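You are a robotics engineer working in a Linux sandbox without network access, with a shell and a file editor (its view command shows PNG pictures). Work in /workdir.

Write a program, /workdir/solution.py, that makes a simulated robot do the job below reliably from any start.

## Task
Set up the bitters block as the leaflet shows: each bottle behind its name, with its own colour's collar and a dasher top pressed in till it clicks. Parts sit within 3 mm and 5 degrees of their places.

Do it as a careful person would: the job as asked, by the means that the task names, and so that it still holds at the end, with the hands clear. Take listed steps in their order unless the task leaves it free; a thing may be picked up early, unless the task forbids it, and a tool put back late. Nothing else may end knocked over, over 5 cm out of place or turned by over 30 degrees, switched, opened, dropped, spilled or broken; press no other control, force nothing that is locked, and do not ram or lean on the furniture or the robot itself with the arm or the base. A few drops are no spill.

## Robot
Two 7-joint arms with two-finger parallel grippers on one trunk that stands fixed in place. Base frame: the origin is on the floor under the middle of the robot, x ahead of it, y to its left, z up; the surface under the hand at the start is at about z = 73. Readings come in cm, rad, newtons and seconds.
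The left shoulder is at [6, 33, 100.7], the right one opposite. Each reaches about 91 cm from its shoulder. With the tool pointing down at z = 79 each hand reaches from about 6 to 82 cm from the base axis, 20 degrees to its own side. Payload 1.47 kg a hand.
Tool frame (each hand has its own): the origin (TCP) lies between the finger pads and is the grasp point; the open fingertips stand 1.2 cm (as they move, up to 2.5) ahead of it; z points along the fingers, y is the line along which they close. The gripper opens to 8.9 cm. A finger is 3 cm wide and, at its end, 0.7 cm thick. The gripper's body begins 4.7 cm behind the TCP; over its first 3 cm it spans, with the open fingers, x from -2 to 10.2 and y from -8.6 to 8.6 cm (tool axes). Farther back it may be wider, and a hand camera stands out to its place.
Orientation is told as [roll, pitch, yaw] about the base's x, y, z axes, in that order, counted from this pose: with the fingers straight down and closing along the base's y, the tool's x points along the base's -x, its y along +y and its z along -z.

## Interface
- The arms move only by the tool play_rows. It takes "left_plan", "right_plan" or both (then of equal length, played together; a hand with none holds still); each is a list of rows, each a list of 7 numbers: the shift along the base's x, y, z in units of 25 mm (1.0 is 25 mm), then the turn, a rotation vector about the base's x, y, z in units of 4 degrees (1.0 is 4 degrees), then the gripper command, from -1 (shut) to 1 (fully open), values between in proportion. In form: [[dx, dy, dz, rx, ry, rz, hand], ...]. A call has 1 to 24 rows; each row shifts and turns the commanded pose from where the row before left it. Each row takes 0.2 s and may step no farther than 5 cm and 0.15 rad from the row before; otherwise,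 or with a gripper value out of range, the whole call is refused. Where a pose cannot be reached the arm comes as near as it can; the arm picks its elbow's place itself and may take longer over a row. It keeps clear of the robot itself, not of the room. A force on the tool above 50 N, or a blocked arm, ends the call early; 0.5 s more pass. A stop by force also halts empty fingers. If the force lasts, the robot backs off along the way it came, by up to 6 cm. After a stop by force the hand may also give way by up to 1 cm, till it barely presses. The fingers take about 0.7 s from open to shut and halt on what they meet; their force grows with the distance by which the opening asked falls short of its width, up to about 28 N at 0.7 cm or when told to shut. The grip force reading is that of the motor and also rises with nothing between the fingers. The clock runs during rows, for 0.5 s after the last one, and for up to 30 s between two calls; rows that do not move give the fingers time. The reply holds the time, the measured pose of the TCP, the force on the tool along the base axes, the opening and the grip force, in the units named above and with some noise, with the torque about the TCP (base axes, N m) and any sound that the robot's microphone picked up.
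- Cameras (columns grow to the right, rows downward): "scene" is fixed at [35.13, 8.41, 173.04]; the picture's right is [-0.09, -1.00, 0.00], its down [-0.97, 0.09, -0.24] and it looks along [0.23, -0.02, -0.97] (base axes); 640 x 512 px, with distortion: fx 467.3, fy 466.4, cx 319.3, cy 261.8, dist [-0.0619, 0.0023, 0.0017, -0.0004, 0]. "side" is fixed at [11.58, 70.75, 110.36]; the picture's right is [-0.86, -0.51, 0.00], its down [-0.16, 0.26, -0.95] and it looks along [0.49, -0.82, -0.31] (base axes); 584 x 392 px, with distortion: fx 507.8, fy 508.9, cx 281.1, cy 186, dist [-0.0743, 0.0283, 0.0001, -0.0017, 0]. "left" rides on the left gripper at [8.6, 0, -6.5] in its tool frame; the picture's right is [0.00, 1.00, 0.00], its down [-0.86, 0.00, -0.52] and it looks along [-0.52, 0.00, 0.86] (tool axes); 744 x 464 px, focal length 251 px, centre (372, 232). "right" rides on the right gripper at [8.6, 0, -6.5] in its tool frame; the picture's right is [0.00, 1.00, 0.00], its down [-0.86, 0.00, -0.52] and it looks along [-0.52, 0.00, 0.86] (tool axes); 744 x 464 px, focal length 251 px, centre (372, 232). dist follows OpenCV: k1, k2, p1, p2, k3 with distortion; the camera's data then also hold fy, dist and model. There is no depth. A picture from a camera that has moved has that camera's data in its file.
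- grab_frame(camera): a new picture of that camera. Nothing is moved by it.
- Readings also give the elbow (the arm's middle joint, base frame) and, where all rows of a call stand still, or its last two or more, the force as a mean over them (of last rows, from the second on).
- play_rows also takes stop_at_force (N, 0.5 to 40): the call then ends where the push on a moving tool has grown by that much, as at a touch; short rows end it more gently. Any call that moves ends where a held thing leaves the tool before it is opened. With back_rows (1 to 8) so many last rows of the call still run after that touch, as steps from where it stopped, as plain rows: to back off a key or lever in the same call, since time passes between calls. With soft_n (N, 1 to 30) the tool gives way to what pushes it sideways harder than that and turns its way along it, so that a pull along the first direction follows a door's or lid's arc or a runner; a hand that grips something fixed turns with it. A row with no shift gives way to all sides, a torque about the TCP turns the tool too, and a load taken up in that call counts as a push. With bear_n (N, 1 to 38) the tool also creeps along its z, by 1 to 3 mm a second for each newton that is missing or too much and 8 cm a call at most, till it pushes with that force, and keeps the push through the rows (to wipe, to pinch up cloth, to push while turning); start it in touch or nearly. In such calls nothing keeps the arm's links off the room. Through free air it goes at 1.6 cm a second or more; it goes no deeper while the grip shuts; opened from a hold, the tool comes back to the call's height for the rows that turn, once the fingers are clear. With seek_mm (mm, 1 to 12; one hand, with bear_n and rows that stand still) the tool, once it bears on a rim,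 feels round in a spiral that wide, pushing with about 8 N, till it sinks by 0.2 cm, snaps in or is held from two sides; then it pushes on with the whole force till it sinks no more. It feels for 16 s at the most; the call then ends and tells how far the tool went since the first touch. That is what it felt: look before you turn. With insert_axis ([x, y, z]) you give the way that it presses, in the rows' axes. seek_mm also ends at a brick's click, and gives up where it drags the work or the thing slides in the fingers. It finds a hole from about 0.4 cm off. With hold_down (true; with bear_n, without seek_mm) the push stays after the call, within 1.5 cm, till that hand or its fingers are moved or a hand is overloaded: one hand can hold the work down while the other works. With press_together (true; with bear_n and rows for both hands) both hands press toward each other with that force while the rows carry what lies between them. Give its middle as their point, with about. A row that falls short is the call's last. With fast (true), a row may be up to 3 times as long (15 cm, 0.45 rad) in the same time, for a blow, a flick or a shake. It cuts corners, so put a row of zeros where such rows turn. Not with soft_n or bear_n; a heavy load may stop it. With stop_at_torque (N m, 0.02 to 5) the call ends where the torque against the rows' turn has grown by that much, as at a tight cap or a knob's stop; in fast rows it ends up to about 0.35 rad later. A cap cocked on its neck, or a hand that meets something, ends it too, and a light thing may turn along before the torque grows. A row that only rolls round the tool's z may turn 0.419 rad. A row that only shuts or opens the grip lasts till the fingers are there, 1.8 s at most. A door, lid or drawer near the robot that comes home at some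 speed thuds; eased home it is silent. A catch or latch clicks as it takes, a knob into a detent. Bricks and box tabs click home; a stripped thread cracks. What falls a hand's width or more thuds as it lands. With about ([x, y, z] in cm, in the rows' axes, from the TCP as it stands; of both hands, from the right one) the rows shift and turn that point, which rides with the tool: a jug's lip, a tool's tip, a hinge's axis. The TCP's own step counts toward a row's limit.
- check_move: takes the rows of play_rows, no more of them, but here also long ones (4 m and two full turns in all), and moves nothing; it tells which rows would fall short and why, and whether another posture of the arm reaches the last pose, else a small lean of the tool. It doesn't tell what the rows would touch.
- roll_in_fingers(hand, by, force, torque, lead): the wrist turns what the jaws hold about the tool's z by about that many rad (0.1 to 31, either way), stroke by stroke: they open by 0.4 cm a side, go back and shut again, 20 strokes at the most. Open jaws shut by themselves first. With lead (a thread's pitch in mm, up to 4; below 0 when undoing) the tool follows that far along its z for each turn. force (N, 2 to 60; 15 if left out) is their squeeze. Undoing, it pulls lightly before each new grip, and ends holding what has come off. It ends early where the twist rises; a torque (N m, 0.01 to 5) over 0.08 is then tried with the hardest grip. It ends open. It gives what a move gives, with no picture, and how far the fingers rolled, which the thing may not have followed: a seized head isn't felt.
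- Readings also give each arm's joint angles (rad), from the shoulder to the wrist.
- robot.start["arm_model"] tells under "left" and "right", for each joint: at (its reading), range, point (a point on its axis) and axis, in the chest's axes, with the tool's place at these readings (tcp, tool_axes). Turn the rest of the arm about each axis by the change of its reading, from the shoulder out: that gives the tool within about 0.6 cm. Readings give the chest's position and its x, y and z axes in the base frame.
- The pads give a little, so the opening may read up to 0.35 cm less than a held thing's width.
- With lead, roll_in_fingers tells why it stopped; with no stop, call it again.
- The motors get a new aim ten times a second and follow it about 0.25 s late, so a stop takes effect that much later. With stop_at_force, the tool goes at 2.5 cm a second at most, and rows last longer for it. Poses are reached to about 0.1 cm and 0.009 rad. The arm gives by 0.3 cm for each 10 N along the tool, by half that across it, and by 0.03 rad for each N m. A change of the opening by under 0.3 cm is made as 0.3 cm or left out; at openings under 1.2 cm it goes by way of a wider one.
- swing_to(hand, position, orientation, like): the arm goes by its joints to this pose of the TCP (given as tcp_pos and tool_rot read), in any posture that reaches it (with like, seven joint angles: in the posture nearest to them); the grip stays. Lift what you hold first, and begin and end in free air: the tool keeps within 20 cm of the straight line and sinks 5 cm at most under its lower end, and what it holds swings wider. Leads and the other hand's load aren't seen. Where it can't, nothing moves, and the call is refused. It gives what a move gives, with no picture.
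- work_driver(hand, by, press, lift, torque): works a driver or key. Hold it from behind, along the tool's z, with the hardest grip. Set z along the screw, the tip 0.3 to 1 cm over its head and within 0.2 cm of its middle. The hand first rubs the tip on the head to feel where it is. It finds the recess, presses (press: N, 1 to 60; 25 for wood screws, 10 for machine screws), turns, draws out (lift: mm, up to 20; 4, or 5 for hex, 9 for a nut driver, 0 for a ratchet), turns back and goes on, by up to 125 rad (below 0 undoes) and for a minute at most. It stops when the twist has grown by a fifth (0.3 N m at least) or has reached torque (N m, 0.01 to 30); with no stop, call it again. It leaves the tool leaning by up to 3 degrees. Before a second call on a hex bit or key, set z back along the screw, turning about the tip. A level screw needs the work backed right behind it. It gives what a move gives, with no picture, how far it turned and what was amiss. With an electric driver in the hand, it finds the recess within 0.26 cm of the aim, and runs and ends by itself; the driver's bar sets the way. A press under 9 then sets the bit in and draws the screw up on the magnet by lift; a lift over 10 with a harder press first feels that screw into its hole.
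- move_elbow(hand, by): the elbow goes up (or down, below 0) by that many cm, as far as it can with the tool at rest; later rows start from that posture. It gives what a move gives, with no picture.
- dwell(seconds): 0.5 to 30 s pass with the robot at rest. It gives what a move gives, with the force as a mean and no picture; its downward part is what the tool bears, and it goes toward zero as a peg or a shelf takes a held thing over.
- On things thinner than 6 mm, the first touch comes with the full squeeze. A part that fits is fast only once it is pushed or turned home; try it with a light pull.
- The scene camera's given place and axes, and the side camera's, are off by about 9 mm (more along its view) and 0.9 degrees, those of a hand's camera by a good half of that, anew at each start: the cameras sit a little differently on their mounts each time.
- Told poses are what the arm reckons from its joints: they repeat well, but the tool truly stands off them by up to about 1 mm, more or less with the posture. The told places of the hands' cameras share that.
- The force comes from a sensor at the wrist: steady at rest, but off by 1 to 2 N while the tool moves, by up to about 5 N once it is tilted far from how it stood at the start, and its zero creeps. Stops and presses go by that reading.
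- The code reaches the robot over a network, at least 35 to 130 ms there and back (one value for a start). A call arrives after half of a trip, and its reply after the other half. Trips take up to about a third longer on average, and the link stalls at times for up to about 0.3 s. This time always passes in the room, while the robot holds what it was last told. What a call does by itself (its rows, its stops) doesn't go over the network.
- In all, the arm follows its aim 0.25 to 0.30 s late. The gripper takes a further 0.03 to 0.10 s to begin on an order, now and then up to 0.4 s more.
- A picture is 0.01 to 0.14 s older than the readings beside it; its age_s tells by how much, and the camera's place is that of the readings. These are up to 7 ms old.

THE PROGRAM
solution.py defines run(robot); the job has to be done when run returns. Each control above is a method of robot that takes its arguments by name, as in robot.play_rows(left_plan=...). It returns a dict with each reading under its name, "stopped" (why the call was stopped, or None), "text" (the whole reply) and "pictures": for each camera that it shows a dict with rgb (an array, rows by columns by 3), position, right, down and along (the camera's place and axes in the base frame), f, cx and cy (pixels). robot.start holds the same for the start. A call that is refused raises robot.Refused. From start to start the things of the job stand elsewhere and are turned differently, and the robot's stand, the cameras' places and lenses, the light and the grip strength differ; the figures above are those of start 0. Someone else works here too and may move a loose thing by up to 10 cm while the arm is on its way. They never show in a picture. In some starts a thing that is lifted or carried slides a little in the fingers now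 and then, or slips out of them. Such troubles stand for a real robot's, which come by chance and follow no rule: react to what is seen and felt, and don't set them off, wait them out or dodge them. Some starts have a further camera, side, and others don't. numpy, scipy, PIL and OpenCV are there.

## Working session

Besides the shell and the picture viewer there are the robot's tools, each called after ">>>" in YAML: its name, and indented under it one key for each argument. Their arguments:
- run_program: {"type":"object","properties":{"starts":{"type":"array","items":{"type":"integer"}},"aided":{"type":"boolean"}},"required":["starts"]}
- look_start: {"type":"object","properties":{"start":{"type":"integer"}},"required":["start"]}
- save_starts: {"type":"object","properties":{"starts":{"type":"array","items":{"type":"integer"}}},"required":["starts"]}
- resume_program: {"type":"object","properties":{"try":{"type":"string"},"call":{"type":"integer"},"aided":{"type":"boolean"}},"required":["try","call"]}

Start 0 reads:
clock: 0.0
left_tcp_pos: [45.09, 20.25, 105.01]
left_tool_rot: [-0.002, 0.002, 0.002]
left_contact_force: [0.0, 0.0, 0.0]
left_ft_torque: [0.0, 0.0, 0.0]
left_width: 8.89
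left_gripper_force: 0.0
left_joint angles: [1.211, -0.337, -0.768, 2.037, -0.236, 1.358, -2.616]
left_elbow: [7.2, 40.01, 129.6]
right_tcp_pos: [42.5, -18.25, 101.24]
right_tool_rot: [0.0, 0.0, 0.002]
right_contact_force: [0.0, 0.0, 0.0]
right_ft_torque: [0.0, 0.0, 0.0]
right_width: 8.89
right_gripper_force: 0.0
right_joint angles: [1.426, -0.476, -0.878, 2.183, -0.375, 1.295, -2.429]
right_elbow: [8.51, -43.91, 128.29]
chest position: [-0.01, 0.0, 100.69]
chest axes: [[1.0, 0.0004, 0.0], [-0.0004, 1.0, 0.0], [0.0, 0.0, 1.0]]
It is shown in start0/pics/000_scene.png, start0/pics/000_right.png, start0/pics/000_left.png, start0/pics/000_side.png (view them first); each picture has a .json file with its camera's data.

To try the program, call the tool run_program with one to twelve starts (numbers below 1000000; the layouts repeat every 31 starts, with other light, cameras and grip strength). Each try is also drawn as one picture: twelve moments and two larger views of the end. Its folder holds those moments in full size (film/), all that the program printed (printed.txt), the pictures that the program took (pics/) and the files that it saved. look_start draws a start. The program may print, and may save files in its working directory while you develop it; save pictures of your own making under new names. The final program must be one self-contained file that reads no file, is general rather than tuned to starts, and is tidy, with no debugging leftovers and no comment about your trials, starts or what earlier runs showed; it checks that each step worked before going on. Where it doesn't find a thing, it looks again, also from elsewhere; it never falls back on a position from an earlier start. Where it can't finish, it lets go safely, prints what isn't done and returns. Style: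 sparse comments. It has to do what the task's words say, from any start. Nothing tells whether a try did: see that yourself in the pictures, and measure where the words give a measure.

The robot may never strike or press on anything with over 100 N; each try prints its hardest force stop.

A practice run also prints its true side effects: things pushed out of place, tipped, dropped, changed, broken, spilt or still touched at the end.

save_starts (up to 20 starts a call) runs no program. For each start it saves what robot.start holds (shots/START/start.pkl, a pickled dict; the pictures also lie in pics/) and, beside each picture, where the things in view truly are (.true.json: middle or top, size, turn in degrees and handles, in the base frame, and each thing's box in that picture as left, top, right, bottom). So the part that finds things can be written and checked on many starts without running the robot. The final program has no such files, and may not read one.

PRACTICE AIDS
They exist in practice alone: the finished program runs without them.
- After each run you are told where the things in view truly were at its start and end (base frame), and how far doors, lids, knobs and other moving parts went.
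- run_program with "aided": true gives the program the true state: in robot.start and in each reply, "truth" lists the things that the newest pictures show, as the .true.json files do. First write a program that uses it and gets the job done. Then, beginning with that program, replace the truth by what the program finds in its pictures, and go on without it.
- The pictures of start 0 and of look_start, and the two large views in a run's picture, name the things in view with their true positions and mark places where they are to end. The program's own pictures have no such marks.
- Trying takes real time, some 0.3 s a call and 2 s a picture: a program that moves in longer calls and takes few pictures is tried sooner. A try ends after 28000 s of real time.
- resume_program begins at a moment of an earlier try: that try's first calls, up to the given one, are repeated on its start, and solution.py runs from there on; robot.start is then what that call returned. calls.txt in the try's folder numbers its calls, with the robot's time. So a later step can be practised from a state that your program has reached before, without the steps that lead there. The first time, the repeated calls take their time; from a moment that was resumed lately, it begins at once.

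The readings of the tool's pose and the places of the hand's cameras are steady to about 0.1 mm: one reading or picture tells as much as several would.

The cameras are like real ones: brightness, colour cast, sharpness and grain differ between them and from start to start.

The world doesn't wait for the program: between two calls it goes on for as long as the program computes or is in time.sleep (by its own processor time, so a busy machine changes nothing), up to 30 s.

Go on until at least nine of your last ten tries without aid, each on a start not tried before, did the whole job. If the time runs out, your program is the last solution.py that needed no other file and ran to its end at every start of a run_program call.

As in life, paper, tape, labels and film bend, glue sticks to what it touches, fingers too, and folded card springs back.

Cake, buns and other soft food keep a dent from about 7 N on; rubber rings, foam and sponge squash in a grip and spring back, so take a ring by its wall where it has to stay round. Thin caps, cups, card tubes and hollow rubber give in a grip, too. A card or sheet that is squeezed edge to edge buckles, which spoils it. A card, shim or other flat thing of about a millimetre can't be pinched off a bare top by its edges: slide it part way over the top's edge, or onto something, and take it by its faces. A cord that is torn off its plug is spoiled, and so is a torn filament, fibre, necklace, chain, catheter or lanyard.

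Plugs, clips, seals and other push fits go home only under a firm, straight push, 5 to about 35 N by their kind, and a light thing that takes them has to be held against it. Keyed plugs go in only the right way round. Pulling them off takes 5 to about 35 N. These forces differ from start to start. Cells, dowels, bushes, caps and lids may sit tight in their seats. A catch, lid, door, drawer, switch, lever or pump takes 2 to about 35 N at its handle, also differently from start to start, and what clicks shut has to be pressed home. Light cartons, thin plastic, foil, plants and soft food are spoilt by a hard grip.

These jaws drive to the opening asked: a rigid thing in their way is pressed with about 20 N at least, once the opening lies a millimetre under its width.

```bash
cd /workdir; ls -laR . | head -50; cat start0/pics/*.json; nproc; python3 -V; python3 -c "import cv2,scipy,numpy; print(cv2.__version__, scipy.__version__, numpy.__version__)"
```

```text
.:
total 16
drwxr-xr-x  4 agent agent 4096 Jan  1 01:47 .
drwxr-xr-x 22 root  root  4096 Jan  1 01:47 ..
drwxr-xr-x  2 agent agent 4096 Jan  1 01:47 pics
drwxr-xr-x  3 agent agent 4096 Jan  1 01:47 start0

./pics:
total 8
drwxr-xr-x 2 agent agent 4096 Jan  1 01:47 .
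drwxr-xr-x 4 agent agent 4096 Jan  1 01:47 ..

./start0:
total 12
drwxr-xr-x 3 agent agent 4096 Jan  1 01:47 .
drwxr-xr-x 4 agent agent 4096 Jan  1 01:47 ..
drwxr-xr-x 2 agent agent 4096 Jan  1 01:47 pics

./start0/pics:
total 1680
drwxr-xr-x 2 agent agent   4096 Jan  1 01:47 .
drwxr-xr-x 3 agent agent   4096 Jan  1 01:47 ..
-rw-r--r-- 1 agent agent    190 Jan  1  1970 000_left.json
-rw-r--r-- 1 agent agent 394487 Jan  1  1970 000_left.png
-rw-r--r-- 1 agent agent    195 Jan  1  1970 000_right.json
-rw-r--r-- 1 agent agent 518974 Jan  1  1970 000_right.png
-rw-r--r-- 1 agent agent    275 Jan  1  1970 000_scene.json
-rw-r--r-- 1 agent agent 447081 Jan  1  1970 000_scene.png
-rw-r--r-- 1 agent agent    275 Jan  1  1970 000_side.json
-rw-r--r-- 1 agent agent 326491 Jan  1  1970 000_side.png
{"position": [36.52, 20.25, 111.59], "right": [-0.0022, 1.0, -0.0012], "down": [0.8567, 0.0026, 0.5158], "along": [0.5158, 0.0, -0.8567], "f": 250.9, "cx": 372.0, "cy": 232.0, "age_s": 0.09}{"position": [33.96, -18.34, 107.78], "right": [-0.0005, 1.0, 0.0014], "down": [0.8556, -0.0002, 0.5176], "along": [0.5176, 0.0015, -0.8556], "f": 250.9, "cx": 372.0, "cy": 232.0, "age_s": 0.065}{"position": [35.13, 8.41, 173.04], "right": [-0.0925, -0.9957, 0.0], "down": [-0.9677, 0.0899, -0.2356], "along": [0.2346, -0.0218, -0.9719], "f": 467.3, "cx": 319.3, "cy": 261.8, "fy": 466.4, "dist": [-0.0619, 0.0023, 0.0017, -0.0004, 0], "model": "radial", "age_s": 0.066}{"position": [11.58, 70.75, 110.36], "right": [-0.8576, -0.5144, 0.0], "down": [-0.1575, 0.2625, -0.952], "along": [0.4897, -0.8164, -0.3061], "f": 507.8, "cx": 281.1, "cy": 186.0, "fy": 508.9, "dist": [-0.0743, 0.0283, 0.0001, -0.0017, 0], "model": "radial", "age_s": 0.075}2
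Python 3.13.15
4.12.0 1.16.1 2.3.5
```

View /workdir/start0/pics/000_scene.png

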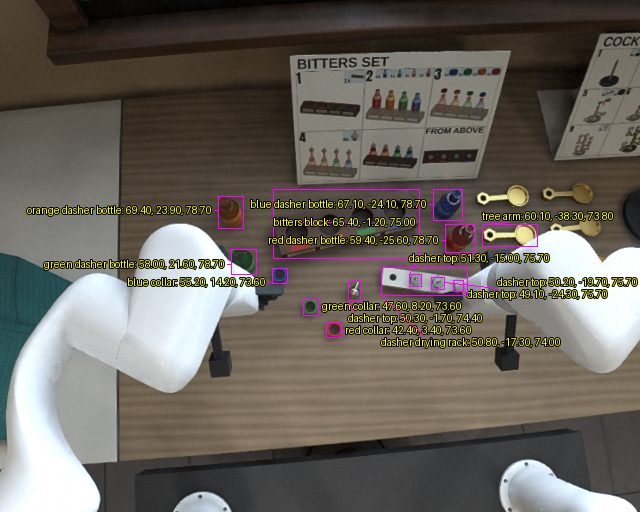

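View /workdir/start0/pics/000_right.png

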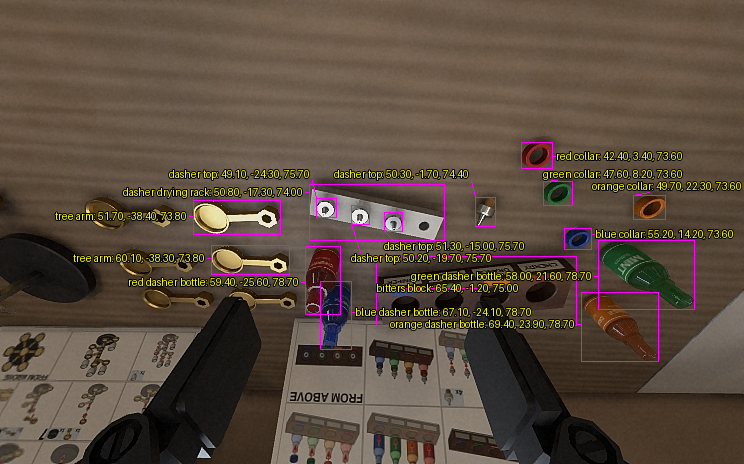

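View /workdir/start0/pics/000_left.png

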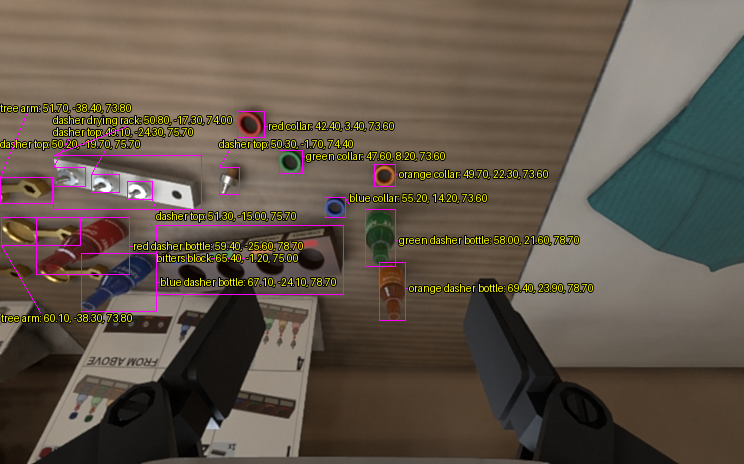

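View /workdir/start0/pics/000_side.png

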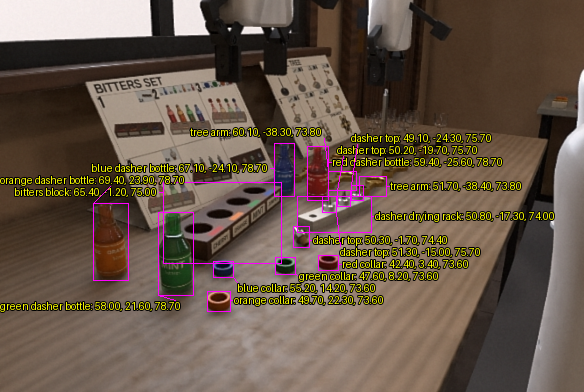

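>>> save_starts:
  starts: [0,1,2,3,4,5,6,7,8,9,10,11,12,13,14,15,16,17,18,19]

```text
shots/0: start.pkl, pics/000_scene.true.json, pics/000_right.true.json, pics/000_left.true.json, pics/000_side.true.json
shots/1: start.pkl, pics/000_scene.true.json, pics/000_right.true.json, pics/000_left.true.json, pics/000_side.true.json
shots/2: start.pkl, pics/000_scene.true.json, pics/000_right.true.json, pics/000_left.true.json, pics/000_side.true.json
shots/3: start.pkl, pics/000_scene.true.json, pics/000_right.true.json, pics/000_left.true.json, pics/000_side.true.json
shots/4: start.pkl, pics/000_scene.true.json, pics/000_right.true.json, pics/000_left.true.json, pics/000_side.true.json
shots/5: start.pkl, pics/000_scene.true.json, pics/000_right.true.json, pics/000_left.true.json, pics/000_side.true.json
shots/6: start.pkl, pics/000_scene.true.json, pics/000_right.true.json, pics/000_left.true.json, pics/000_side.true.json
shots/7: start.pkl, pics/000_scene.true.json, pics/000_right.true.json, pics/000_left.true.json, pics/000_side.true.json
shots/8: start.pkl, pics/000_scene.true.json, pics/000_right.true.json, pics/000_left.true.json, pics/000_side.true.json
shots/9: start.pkl, pics/000_scene.true.json, pics/000_right.true.json, pics/000_left.true.json, pics/000_side.true.json
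shots/10: start.pkl, pics/000_scene.true.json, pics/000_right.true.json, pics/000_left.true.json, pics/000_side.true.json
shots/11: start.pkl, pics/000_scene.true.json, pics/000_right.true.json, pics/000_left.true.json, pics/000_side.true.json
shots/12: start.pkl, pics/000_scene.true.json, pics/000_right.true.json, pics/000_left.true.json, pics/000_side.true.json
shots/13: start.pkl, pics/000_scene.true.json, pics/000_right.true.json, pics/000_left.true.json, pics/000_side.true.json
shots/14: start.pkl, pics/000_scene.true.json, pics/000_right.true.json, pics/000_left.true.json, pics/000_side.true.json
shots/15: start.pkl, pics/000_scene.true.json, pics/000_right.true.json, pics/000_left.true.json, pics/000_side.true.json
shots/16: start.pkl, pics/000_scene.true.json, pics/000_right.true.json, pics/000_left.true.json, pics/000_side.true.json
shots/17: start.pkl, pics/000_scene.true.json, pics/000_right.true.json, pics/000_left.true.json, pics/000_side.true.json
shots/18: start.pkl, pics/000_scene.true.json, pics/000_right.true.json, pics/000_left.true.json, pics/000_side.true.json
shots/19: start.pkl, pics/000_scene.true.json, pics/000_right.true.json, pics/000_left.true.json, pics/000_side.true.json
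```

```bash
cd /workdir; ls -R shots | head -40; cat shots/0/pics/*scene*.true.json; free -g
```

```text
shots:
0
1
10
11
12
13
14
15
16
17
18
19
2
3
4
5
6
7
8
9

shots/0:
pics
start.pkl

shots/0/pics:
000_left.json
000_left.png
000_left.true.json
000_right.json
000_right.png
000_right.true.json
000_scene.json
000_scene.png
000_scene.true.json
000_side.json
000_side.png
000_side.true.json

{"time_s": 0.0, "things": [{"name": "bitters block", "centre": [65.4, -1.2, 75.0], "size": [31.0, 8.4, 4.0], "yaw": -81.0, "tilt": 0, "foot_top_z": [73.0, 77.0], "box": [273, 189, 419, 258]}, {"name": "red dasher bottle", "centre": [59.4, -25.6, 78.7], "size": [4.5, 4.5, 11.4], "yaw": -93.0, "tilt": 0, "foot_top_z": [73.0, 84.4], "box": [445, 224, 475, 252]}, {"name": "red collar", "centre": [42.4, 3.4, 73.6], "size": [3.2, 3.0, 1.3], "yaw": -107.0, "tilt": 0, "foot_top_z": [73.0, 74.3], "box": [326, 322, 341, 337]}, {"name": "orange dasher bottle", "centre": [69.4, 23.9, 78.7], "size": [4.5, 4.5, 11.4], "yaw": -91.0, "tilt": 0, "foot_top_z": [73.0, 84.4], "box": [218, 196, 243, 228]}, {"name": "orange collar", "centre": [49.7, 22.3, 73.6], "size": [3.2, 3.0, 1.3], "yaw": -101.0, "tilt": 0, "foot_top_z": [73.0, 74.3]}, {"name": "green dasher bottle", "centre": [58.0, 21.6, 78.7], "size": [4.5, 4.5, 11.4], "yaw": -29.0, "tilt": 0, "foot_top_z": [73.0, 84.4], "box": [231, 249, 256, 274]}, {"name": "green collar", "centre": [47.6, 8.2, 73.6], "size": [3.2, 3.0, 1.3], "yaw": 7.0, "tilt": 0, "foot_top_z": [73.0, 74.3], "box": [303, 299, 318, 315]}, {"name": "blue dasher bottle", "centre": [67.1, -24.1, 78.7], "size": [4.5, 4.5, 11.4], "yaw": -17.0, "tilt": 0, "foot_top_z": [73.0, 84.4], "box": [433, 189, 462, 220]}, {"name": "blue collar", "centre": [55.2, 14.2, 73.6], "size": [3.2, 3.0,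 1.3], "yaw": -122.0, "tilt": 0, "foot_top_z": [73.0, 74.3], "box": [272, 268, 287, 283]}, {"name": "dasher top", "centre": [50.3, -1.7, 74.4], "size": [2.5, 2.5, 4.2], "yaw": 152.0, "tilt": 65, "foot_top_z": [72.4, 76.4], "box": [348, 281, 360, 300]}, {"name": "dasher top", "centre": [51.3, -15.0, 75.7], "size": [2.5, 2.5, 4.2], "yaw": -103.0, "tilt": 0, "foot_top_z": [73.6, 77.8], "box": [409, 274, 421, 286]}, {"name": "dasher top", "centre": [50.2, -19.7, 75.7], "size": [2.5, 2.5, 4.2], "yaw": -103.0, "tilt": 0, "foot_top_z": [73.6, 77.8], "box": [431, 277, 444, 289]}, {"name": "dasher top", "centre": [49.1, -24.3, 75.7], "size": [2.5, 2.5, 4.2], "yaw": -103.0, "tilt": 0, "foot_top_z": [73.6, 77.8], "box": [453, 280, 463, 291]}, {"name": "dasher drying rack", "centre": [50.8, -17.3, 74.0], "size": [19.0, 4.0, 2.0], "yaw": -103.0, "tilt": 0, "foot_top_z": [73.0, 75.0], "box": [381, 267, 467, 295]}, {"name": "tree arm", "centre": [51.7, -38.4, 73.8], "size": [12.4, 5.1, 1.6], "yaw": -88.0, "tilt": 0, "foot_top_z": [73.0, 74.6]}, {"name": "tree arm", "centre": [60.1, -38.3, 73.8], "size": [12.4, 5.1, 1.6], "yaw": -93.0, "tilt": 0, "foot_top_z": [73.0, 74.6], "box": [482, 224, 537, 246]}]}               total        used        free      shared  buff/cache   available
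Mem:               3           0           3           0           0           3
Swap:              0           0           0
```

>>> save_starts:
  starts: [20,21,22,23,24,25,26,27,28,29,30,31,32,33,34,35,36,37,38,39]

```text
shots/20: start.pkl, pics/000_scene.true.json, pics/000_right.true.json, pics/000_left.true.json, pics/000_side.true.json
shots/21: start.pkl, pics/000_scene.true.json, pics/000_right.true.json, pics/000_left.true.json, pics/000_side.true.json
shots/22: start.pkl, pics/000_scene.true.json, pics/000_right.true.json, pics/000_left.true.json, pics/000_side.true.json
shots/23: start.pkl, pics/000_scene.true.json, pics/000_right.true.json, pics/000_left.true.json, pics/000_side.true.json
shots/24: start.pkl, pics/000_scene.true.json, pics/000_right.true.json, pics/000_left.true.json, pics/000_side.true.json
shots/25: start.pkl, pics/000_scene.true.json, pics/000_right.true.json, pics/000_left.true.json, pics/000_side.true.json
shots/26: start.pkl, pics/000_scene.true.json, pics/000_right.true.json, pics/000_left.true.json, pics/000_side.true.json
shots/27: start.pkl, pics/000_scene.true.json, pics/000_right.true.json, pics/000_left.true.json, pics/000_side.true.json
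shots/28: start.pkl, pics/000_scene.true.json, pics/000_right.true.json, pics/000_left.true.json, pics/000_side.true.json
shots/29: start.pkl, pics/000_scene.true.json, pics/000_right.true.json, pics/000_left.true.json, pics/000_side.true.json
shots/30: start.pkl, pics/000_scene.true.json, pics/000_right.true.json, pics/000_left.true.json, pics/000_side.true.json
shots/31: start.pkl, pics/000_scene.true.json, pics/000_right.true.json, pics/000_left.true.json, pics/000_side.true.json
shots/32: start.pkl, pics/000_scene.true.json, pics/000_right.true.json, pics/000_left.true.json, pics/000_side.true.json
shots/33: start.pkl, pics/000_scene.true.json, pics/000_right.true.json, pics/000_left.true.json, pics/000_side.true.json
shots/34: start.pkl, pics/000_scene.true.json, pics/000_right.true.json, pics/000_left.true.json, pics/000_side.true.json
shots/35: start.pkl, pics/000_scene.true.json, pics/000_right.true.json, pics/000_left.true.json, pics/000_side.true.json
shots/36: start.pkl, pics/000_scene.true.json, pics/000_right.true.json, pics/000_left.true.json, pics/000_side.true.json
shots/37: start.pkl, pics/000_scene.true.json, pics/000_right.true.json, pics/000_left.true.json, pics/000_side.true.json
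shots/38: start.pkl, pics/000_scene.true.json, pics/000_right.true.json, pics/000_left.true.json, pics/000_side.true.json
shots/39: start.pkl, pics/000_scene.true.json, pics/000_right.true.json, pics/000_left.true.json, pics/000_side.true.json
```

```bash
cd /workdir; mkdir -p tmp; cat > tmp/a.py <<'E'
import pickle, numpy as np, cv2
s=pickle.load(open('shots/0/start.pkl','rb'))
for k,v in s.items():
    if k=='pictures':
        for c,p in v.items(): print(c,{a:(b if a!='rgb' else b.shape) for a,b in p.items()})
    else: print(k,':',v)
im=s['pictures']['scene']['rgb'][:,:,::-1]
cv2.imwrite('tmp/v.png',cv2.resize(im[40:350,200:540],None,fx=4,fy=4,interpolation=cv2.INTER_CUBIC))
im=s['pictures']['side']['rgb'][:,:,::-1]
cv2.imwrite('tmp/v2.png',cv2.resize(im[60:330,70:400],None,fx=4,fy=4,interpolation=cv2.INTER_CUBIC))
im=s['pictures']['right']['rgb'][::-1,::-1,::-1]
cv2.imwrite('tmp/v3.png',cv2.resize(im[0:340,30:480],None,fx=3.5,fy=3.5,interpolation=cv2.INTER_CUBIC))
E
python3 tmp/a.py
```

```text
stopped : None
text : clock: 0.0
left_tcp_pos: [45.09, 20.25, 105.01]
left_tool_rot: [-0.002, 0.002, 0.002]
left_contact_force: [0.0, 0.0, 0.0]
left_ft_torque: [0.0, 0.0, 0.0]
left_width: 8.89
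left_gripper_force: 0.0
left_joint angles: [1.211, -0.337, -0.768, 2.037, -0.236, 1.358, -2.616]
left_elbow: [7.2, 40.01, 129.6]
right_tcp_pos: [42.5, -18.25, 101.24]
right_tool_rot: [0.0, 0.0, 0.002]
right_contact_force: [0.0, 0.0, 0.0]
right_ft_torque: [0.0, 0.0, 0.0]
right_width: 8.89
right_gripper_force: 0.0
right_joint angles: [1.426, -0.476, -0.878, 2.183, -0.375, 1.295, -2.429]
right_elbow: [8.51, -43.91, 128.29]
chest position: [-0.01, 0.0, 100.69]
chest axes: [[1.0, 0.0004, 0.0], [-0.0004, 1.0, 0.0], [0.0, 0.0, 1.0]]
clock : 0.0
left_tcp_pos : [45.09, 20.25, 105.01]
left_tool_rot : [-0.002, 0.002, 0.002]
left_contact_force : [0.0, 0.0, 0.0]
left_ft_torque : [0.0, 0.0, 0.0]
left_width : 8.89
left_gripper_force : 0.0
left_joint angles : [1.211, -0.337, -0.768, 2.037, -0.236, 1.358, -2.616]
left_elbow : [7.2, 40.01, 129.6]
right_tcp_pos : [42.5, -18.25, 101.24]
right_tool_rot : [0.0, 0.0, 0.002]
right_contact_force : [0.0, 0.0, 0.0]
right_ft_torque : [0.0, 0.0, 0.0]
right_width : 8.89
right_gripper_force : 0.0
right_joint angles : [1.426, -0.476, -0.878, 2.183, -0.375, 1.295, -2.429]
right_elbow : [8.51, -43.91, 128.29]
chest position : [-0.01, 0.0, 100.69]
chest axes : [[1.0, 0.0004, 0.0], [-0.0004, 1.0, 0.0], [0.0, 0.0, 1.0]]
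scene {'position': array([ 35.13,   8.41, 173.04]), 'right': array([-0.0925, -0.9957,  0.    ]), 'down': array([-0.9677,  0.0899, -0.2356]), 'along': array([ 0.2346, -0.0218, -0.9719]), 'f': 467.3, 'cx': 319.3, 'cy': 261.8, 'fy': 466.4, 'dist': array([-0.0619,  0.0023,  0.0017, -0.0004,  0.    ]), 'model': 'radial', 'age_s': 0.066, 'rgb': (512, 640, 3)}
right {'position': array([ 33.96, -18.34, 107.78]), 'right': array([-5.0e-04,  1.0e+00,  1.4e-03]), 'down': array([ 8.556e-01, -2.000e-04,  5.176e-01]), 'along': array([ 0.5176,  0.0015, -0.8556]), 'f': 250.9, 'cx': 372.0, 'cy': 232.0, 'age_s': 0.065, 'rgb': (464, 744, 3)}
left {'position': array([ 36.52,  20.25, 111.59]), 'right': array([-0.0022,  1.    , -0.0012]), 'down': array([0.8567, 0.0026, 0.5158]), 'along': array([ 0.5158,  0.    , -0.8567]), 'f': 250.9, 'cx': 372.0, 'cy': 232.0, 'age_s': 0.09, 'rgb': (464, 744, 3)}
side {'position': array([ 11.58,  70.75, 110.36]), 'right': array([-0.8576, -0.5144,  0.    ]), 'down': array([-0.1575,  0.2625, -0.952 ]), 'along': array([ 0.4897, -0.8164, -0.3061]), 'f': 507.8, 'cx': 281.1, 'cy': 186.0, 'fy': 508.9, 'dist': array([-0.0743,  0.0283,  0.0001, -0.0017,  0.    ]), 'model': 'radial', 'age_s': 0.075, 'rgb': (392, 584, 3)}
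arm_model : {'left': {'at': [1.21143, -0.33737, -0.76847, 2.03697, -0.23475, 1.35804, -2.61695], 'range': [[-3.05433, 3.05433], [-2.02458, 2.05949], [-3.05433, 3.05433], [-0.05236, 3.15905], [-3.05433, 3.05433], [-1.65806, 3.10669], [-3.05433, 3.05433]], 'point': [[6.0, 33.0, 0.0], [6.0, 33.0, 0.0], [2.59, 42.08, 27.65], [7.26, 40.03, 28.9], [38.55, 24.09, 29.01], [38.55, 24.09, 29.01], [45.12, 20.28, 19.31]], 'axis': [[0.0, 0.0, -1.0], [0.9361, 0.3516, 0.0], [0.1164, -0.3098, -0.9436], [0.4424, 0.8668, -0.23], [-0.8467, 0.4883, 0.2116], [0.4991, 0.8666, -0.0027], [0.0018, 0.0021, 1.0]], 'slides': [False, False, False, False, False, False, False], 'tcp': [45.09, 20.24, 4.33], 'tool_axes': [[-1.0, -0.0022, 0.0018], [-0.0022, 1.0, -0.0021], [-0.0018, -0.0021, -1.0]]}, 'right': {'at': [1.42558, -0.47717, -0.87773, 2.18411, -0.37577, 1.29538, -2.42915], 'range': [[-3.05433, 3.05433], [-2.02458, 2.05949], [-3.05433, 3.05433], [-0.05236, 3.15905], [-3.05433, 3.05433], [-1.65806, 3.10669], [-3.05433, 3.05433]], 'point': [[6.0, -33.0, 0.0], [6.0, -33.0, 0.0], [4.05, -46.32, 26.03], [8.48, -43.95, 27.57], [36.75, -23.25, 25.22], [36.75, -23.25, 25.22], [42.5, -18.28, 15.52]], 'axis': [[0.0, 0.0, 1.0], [-0.9895, 0.1447, 0.0], [-0.0665, -0.4545, 0.8883], [-0.5333, 0.7686, 0.3533], [0.7279, 0.6298, -0.2713], [-0.6543, 0.7563, 0.0002], [0.0004, 0.0006, -1.0]], 'slides': [False, False, False, False, False, False, False], 'tcp': [42.51, -18.27, 0.54], 'tool_axes': [[-1.0, -0.0007, -0.0004], [-0.0007, 1.0, 0.0006], [0.0004, 0.0006, -1.0]]}}
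```

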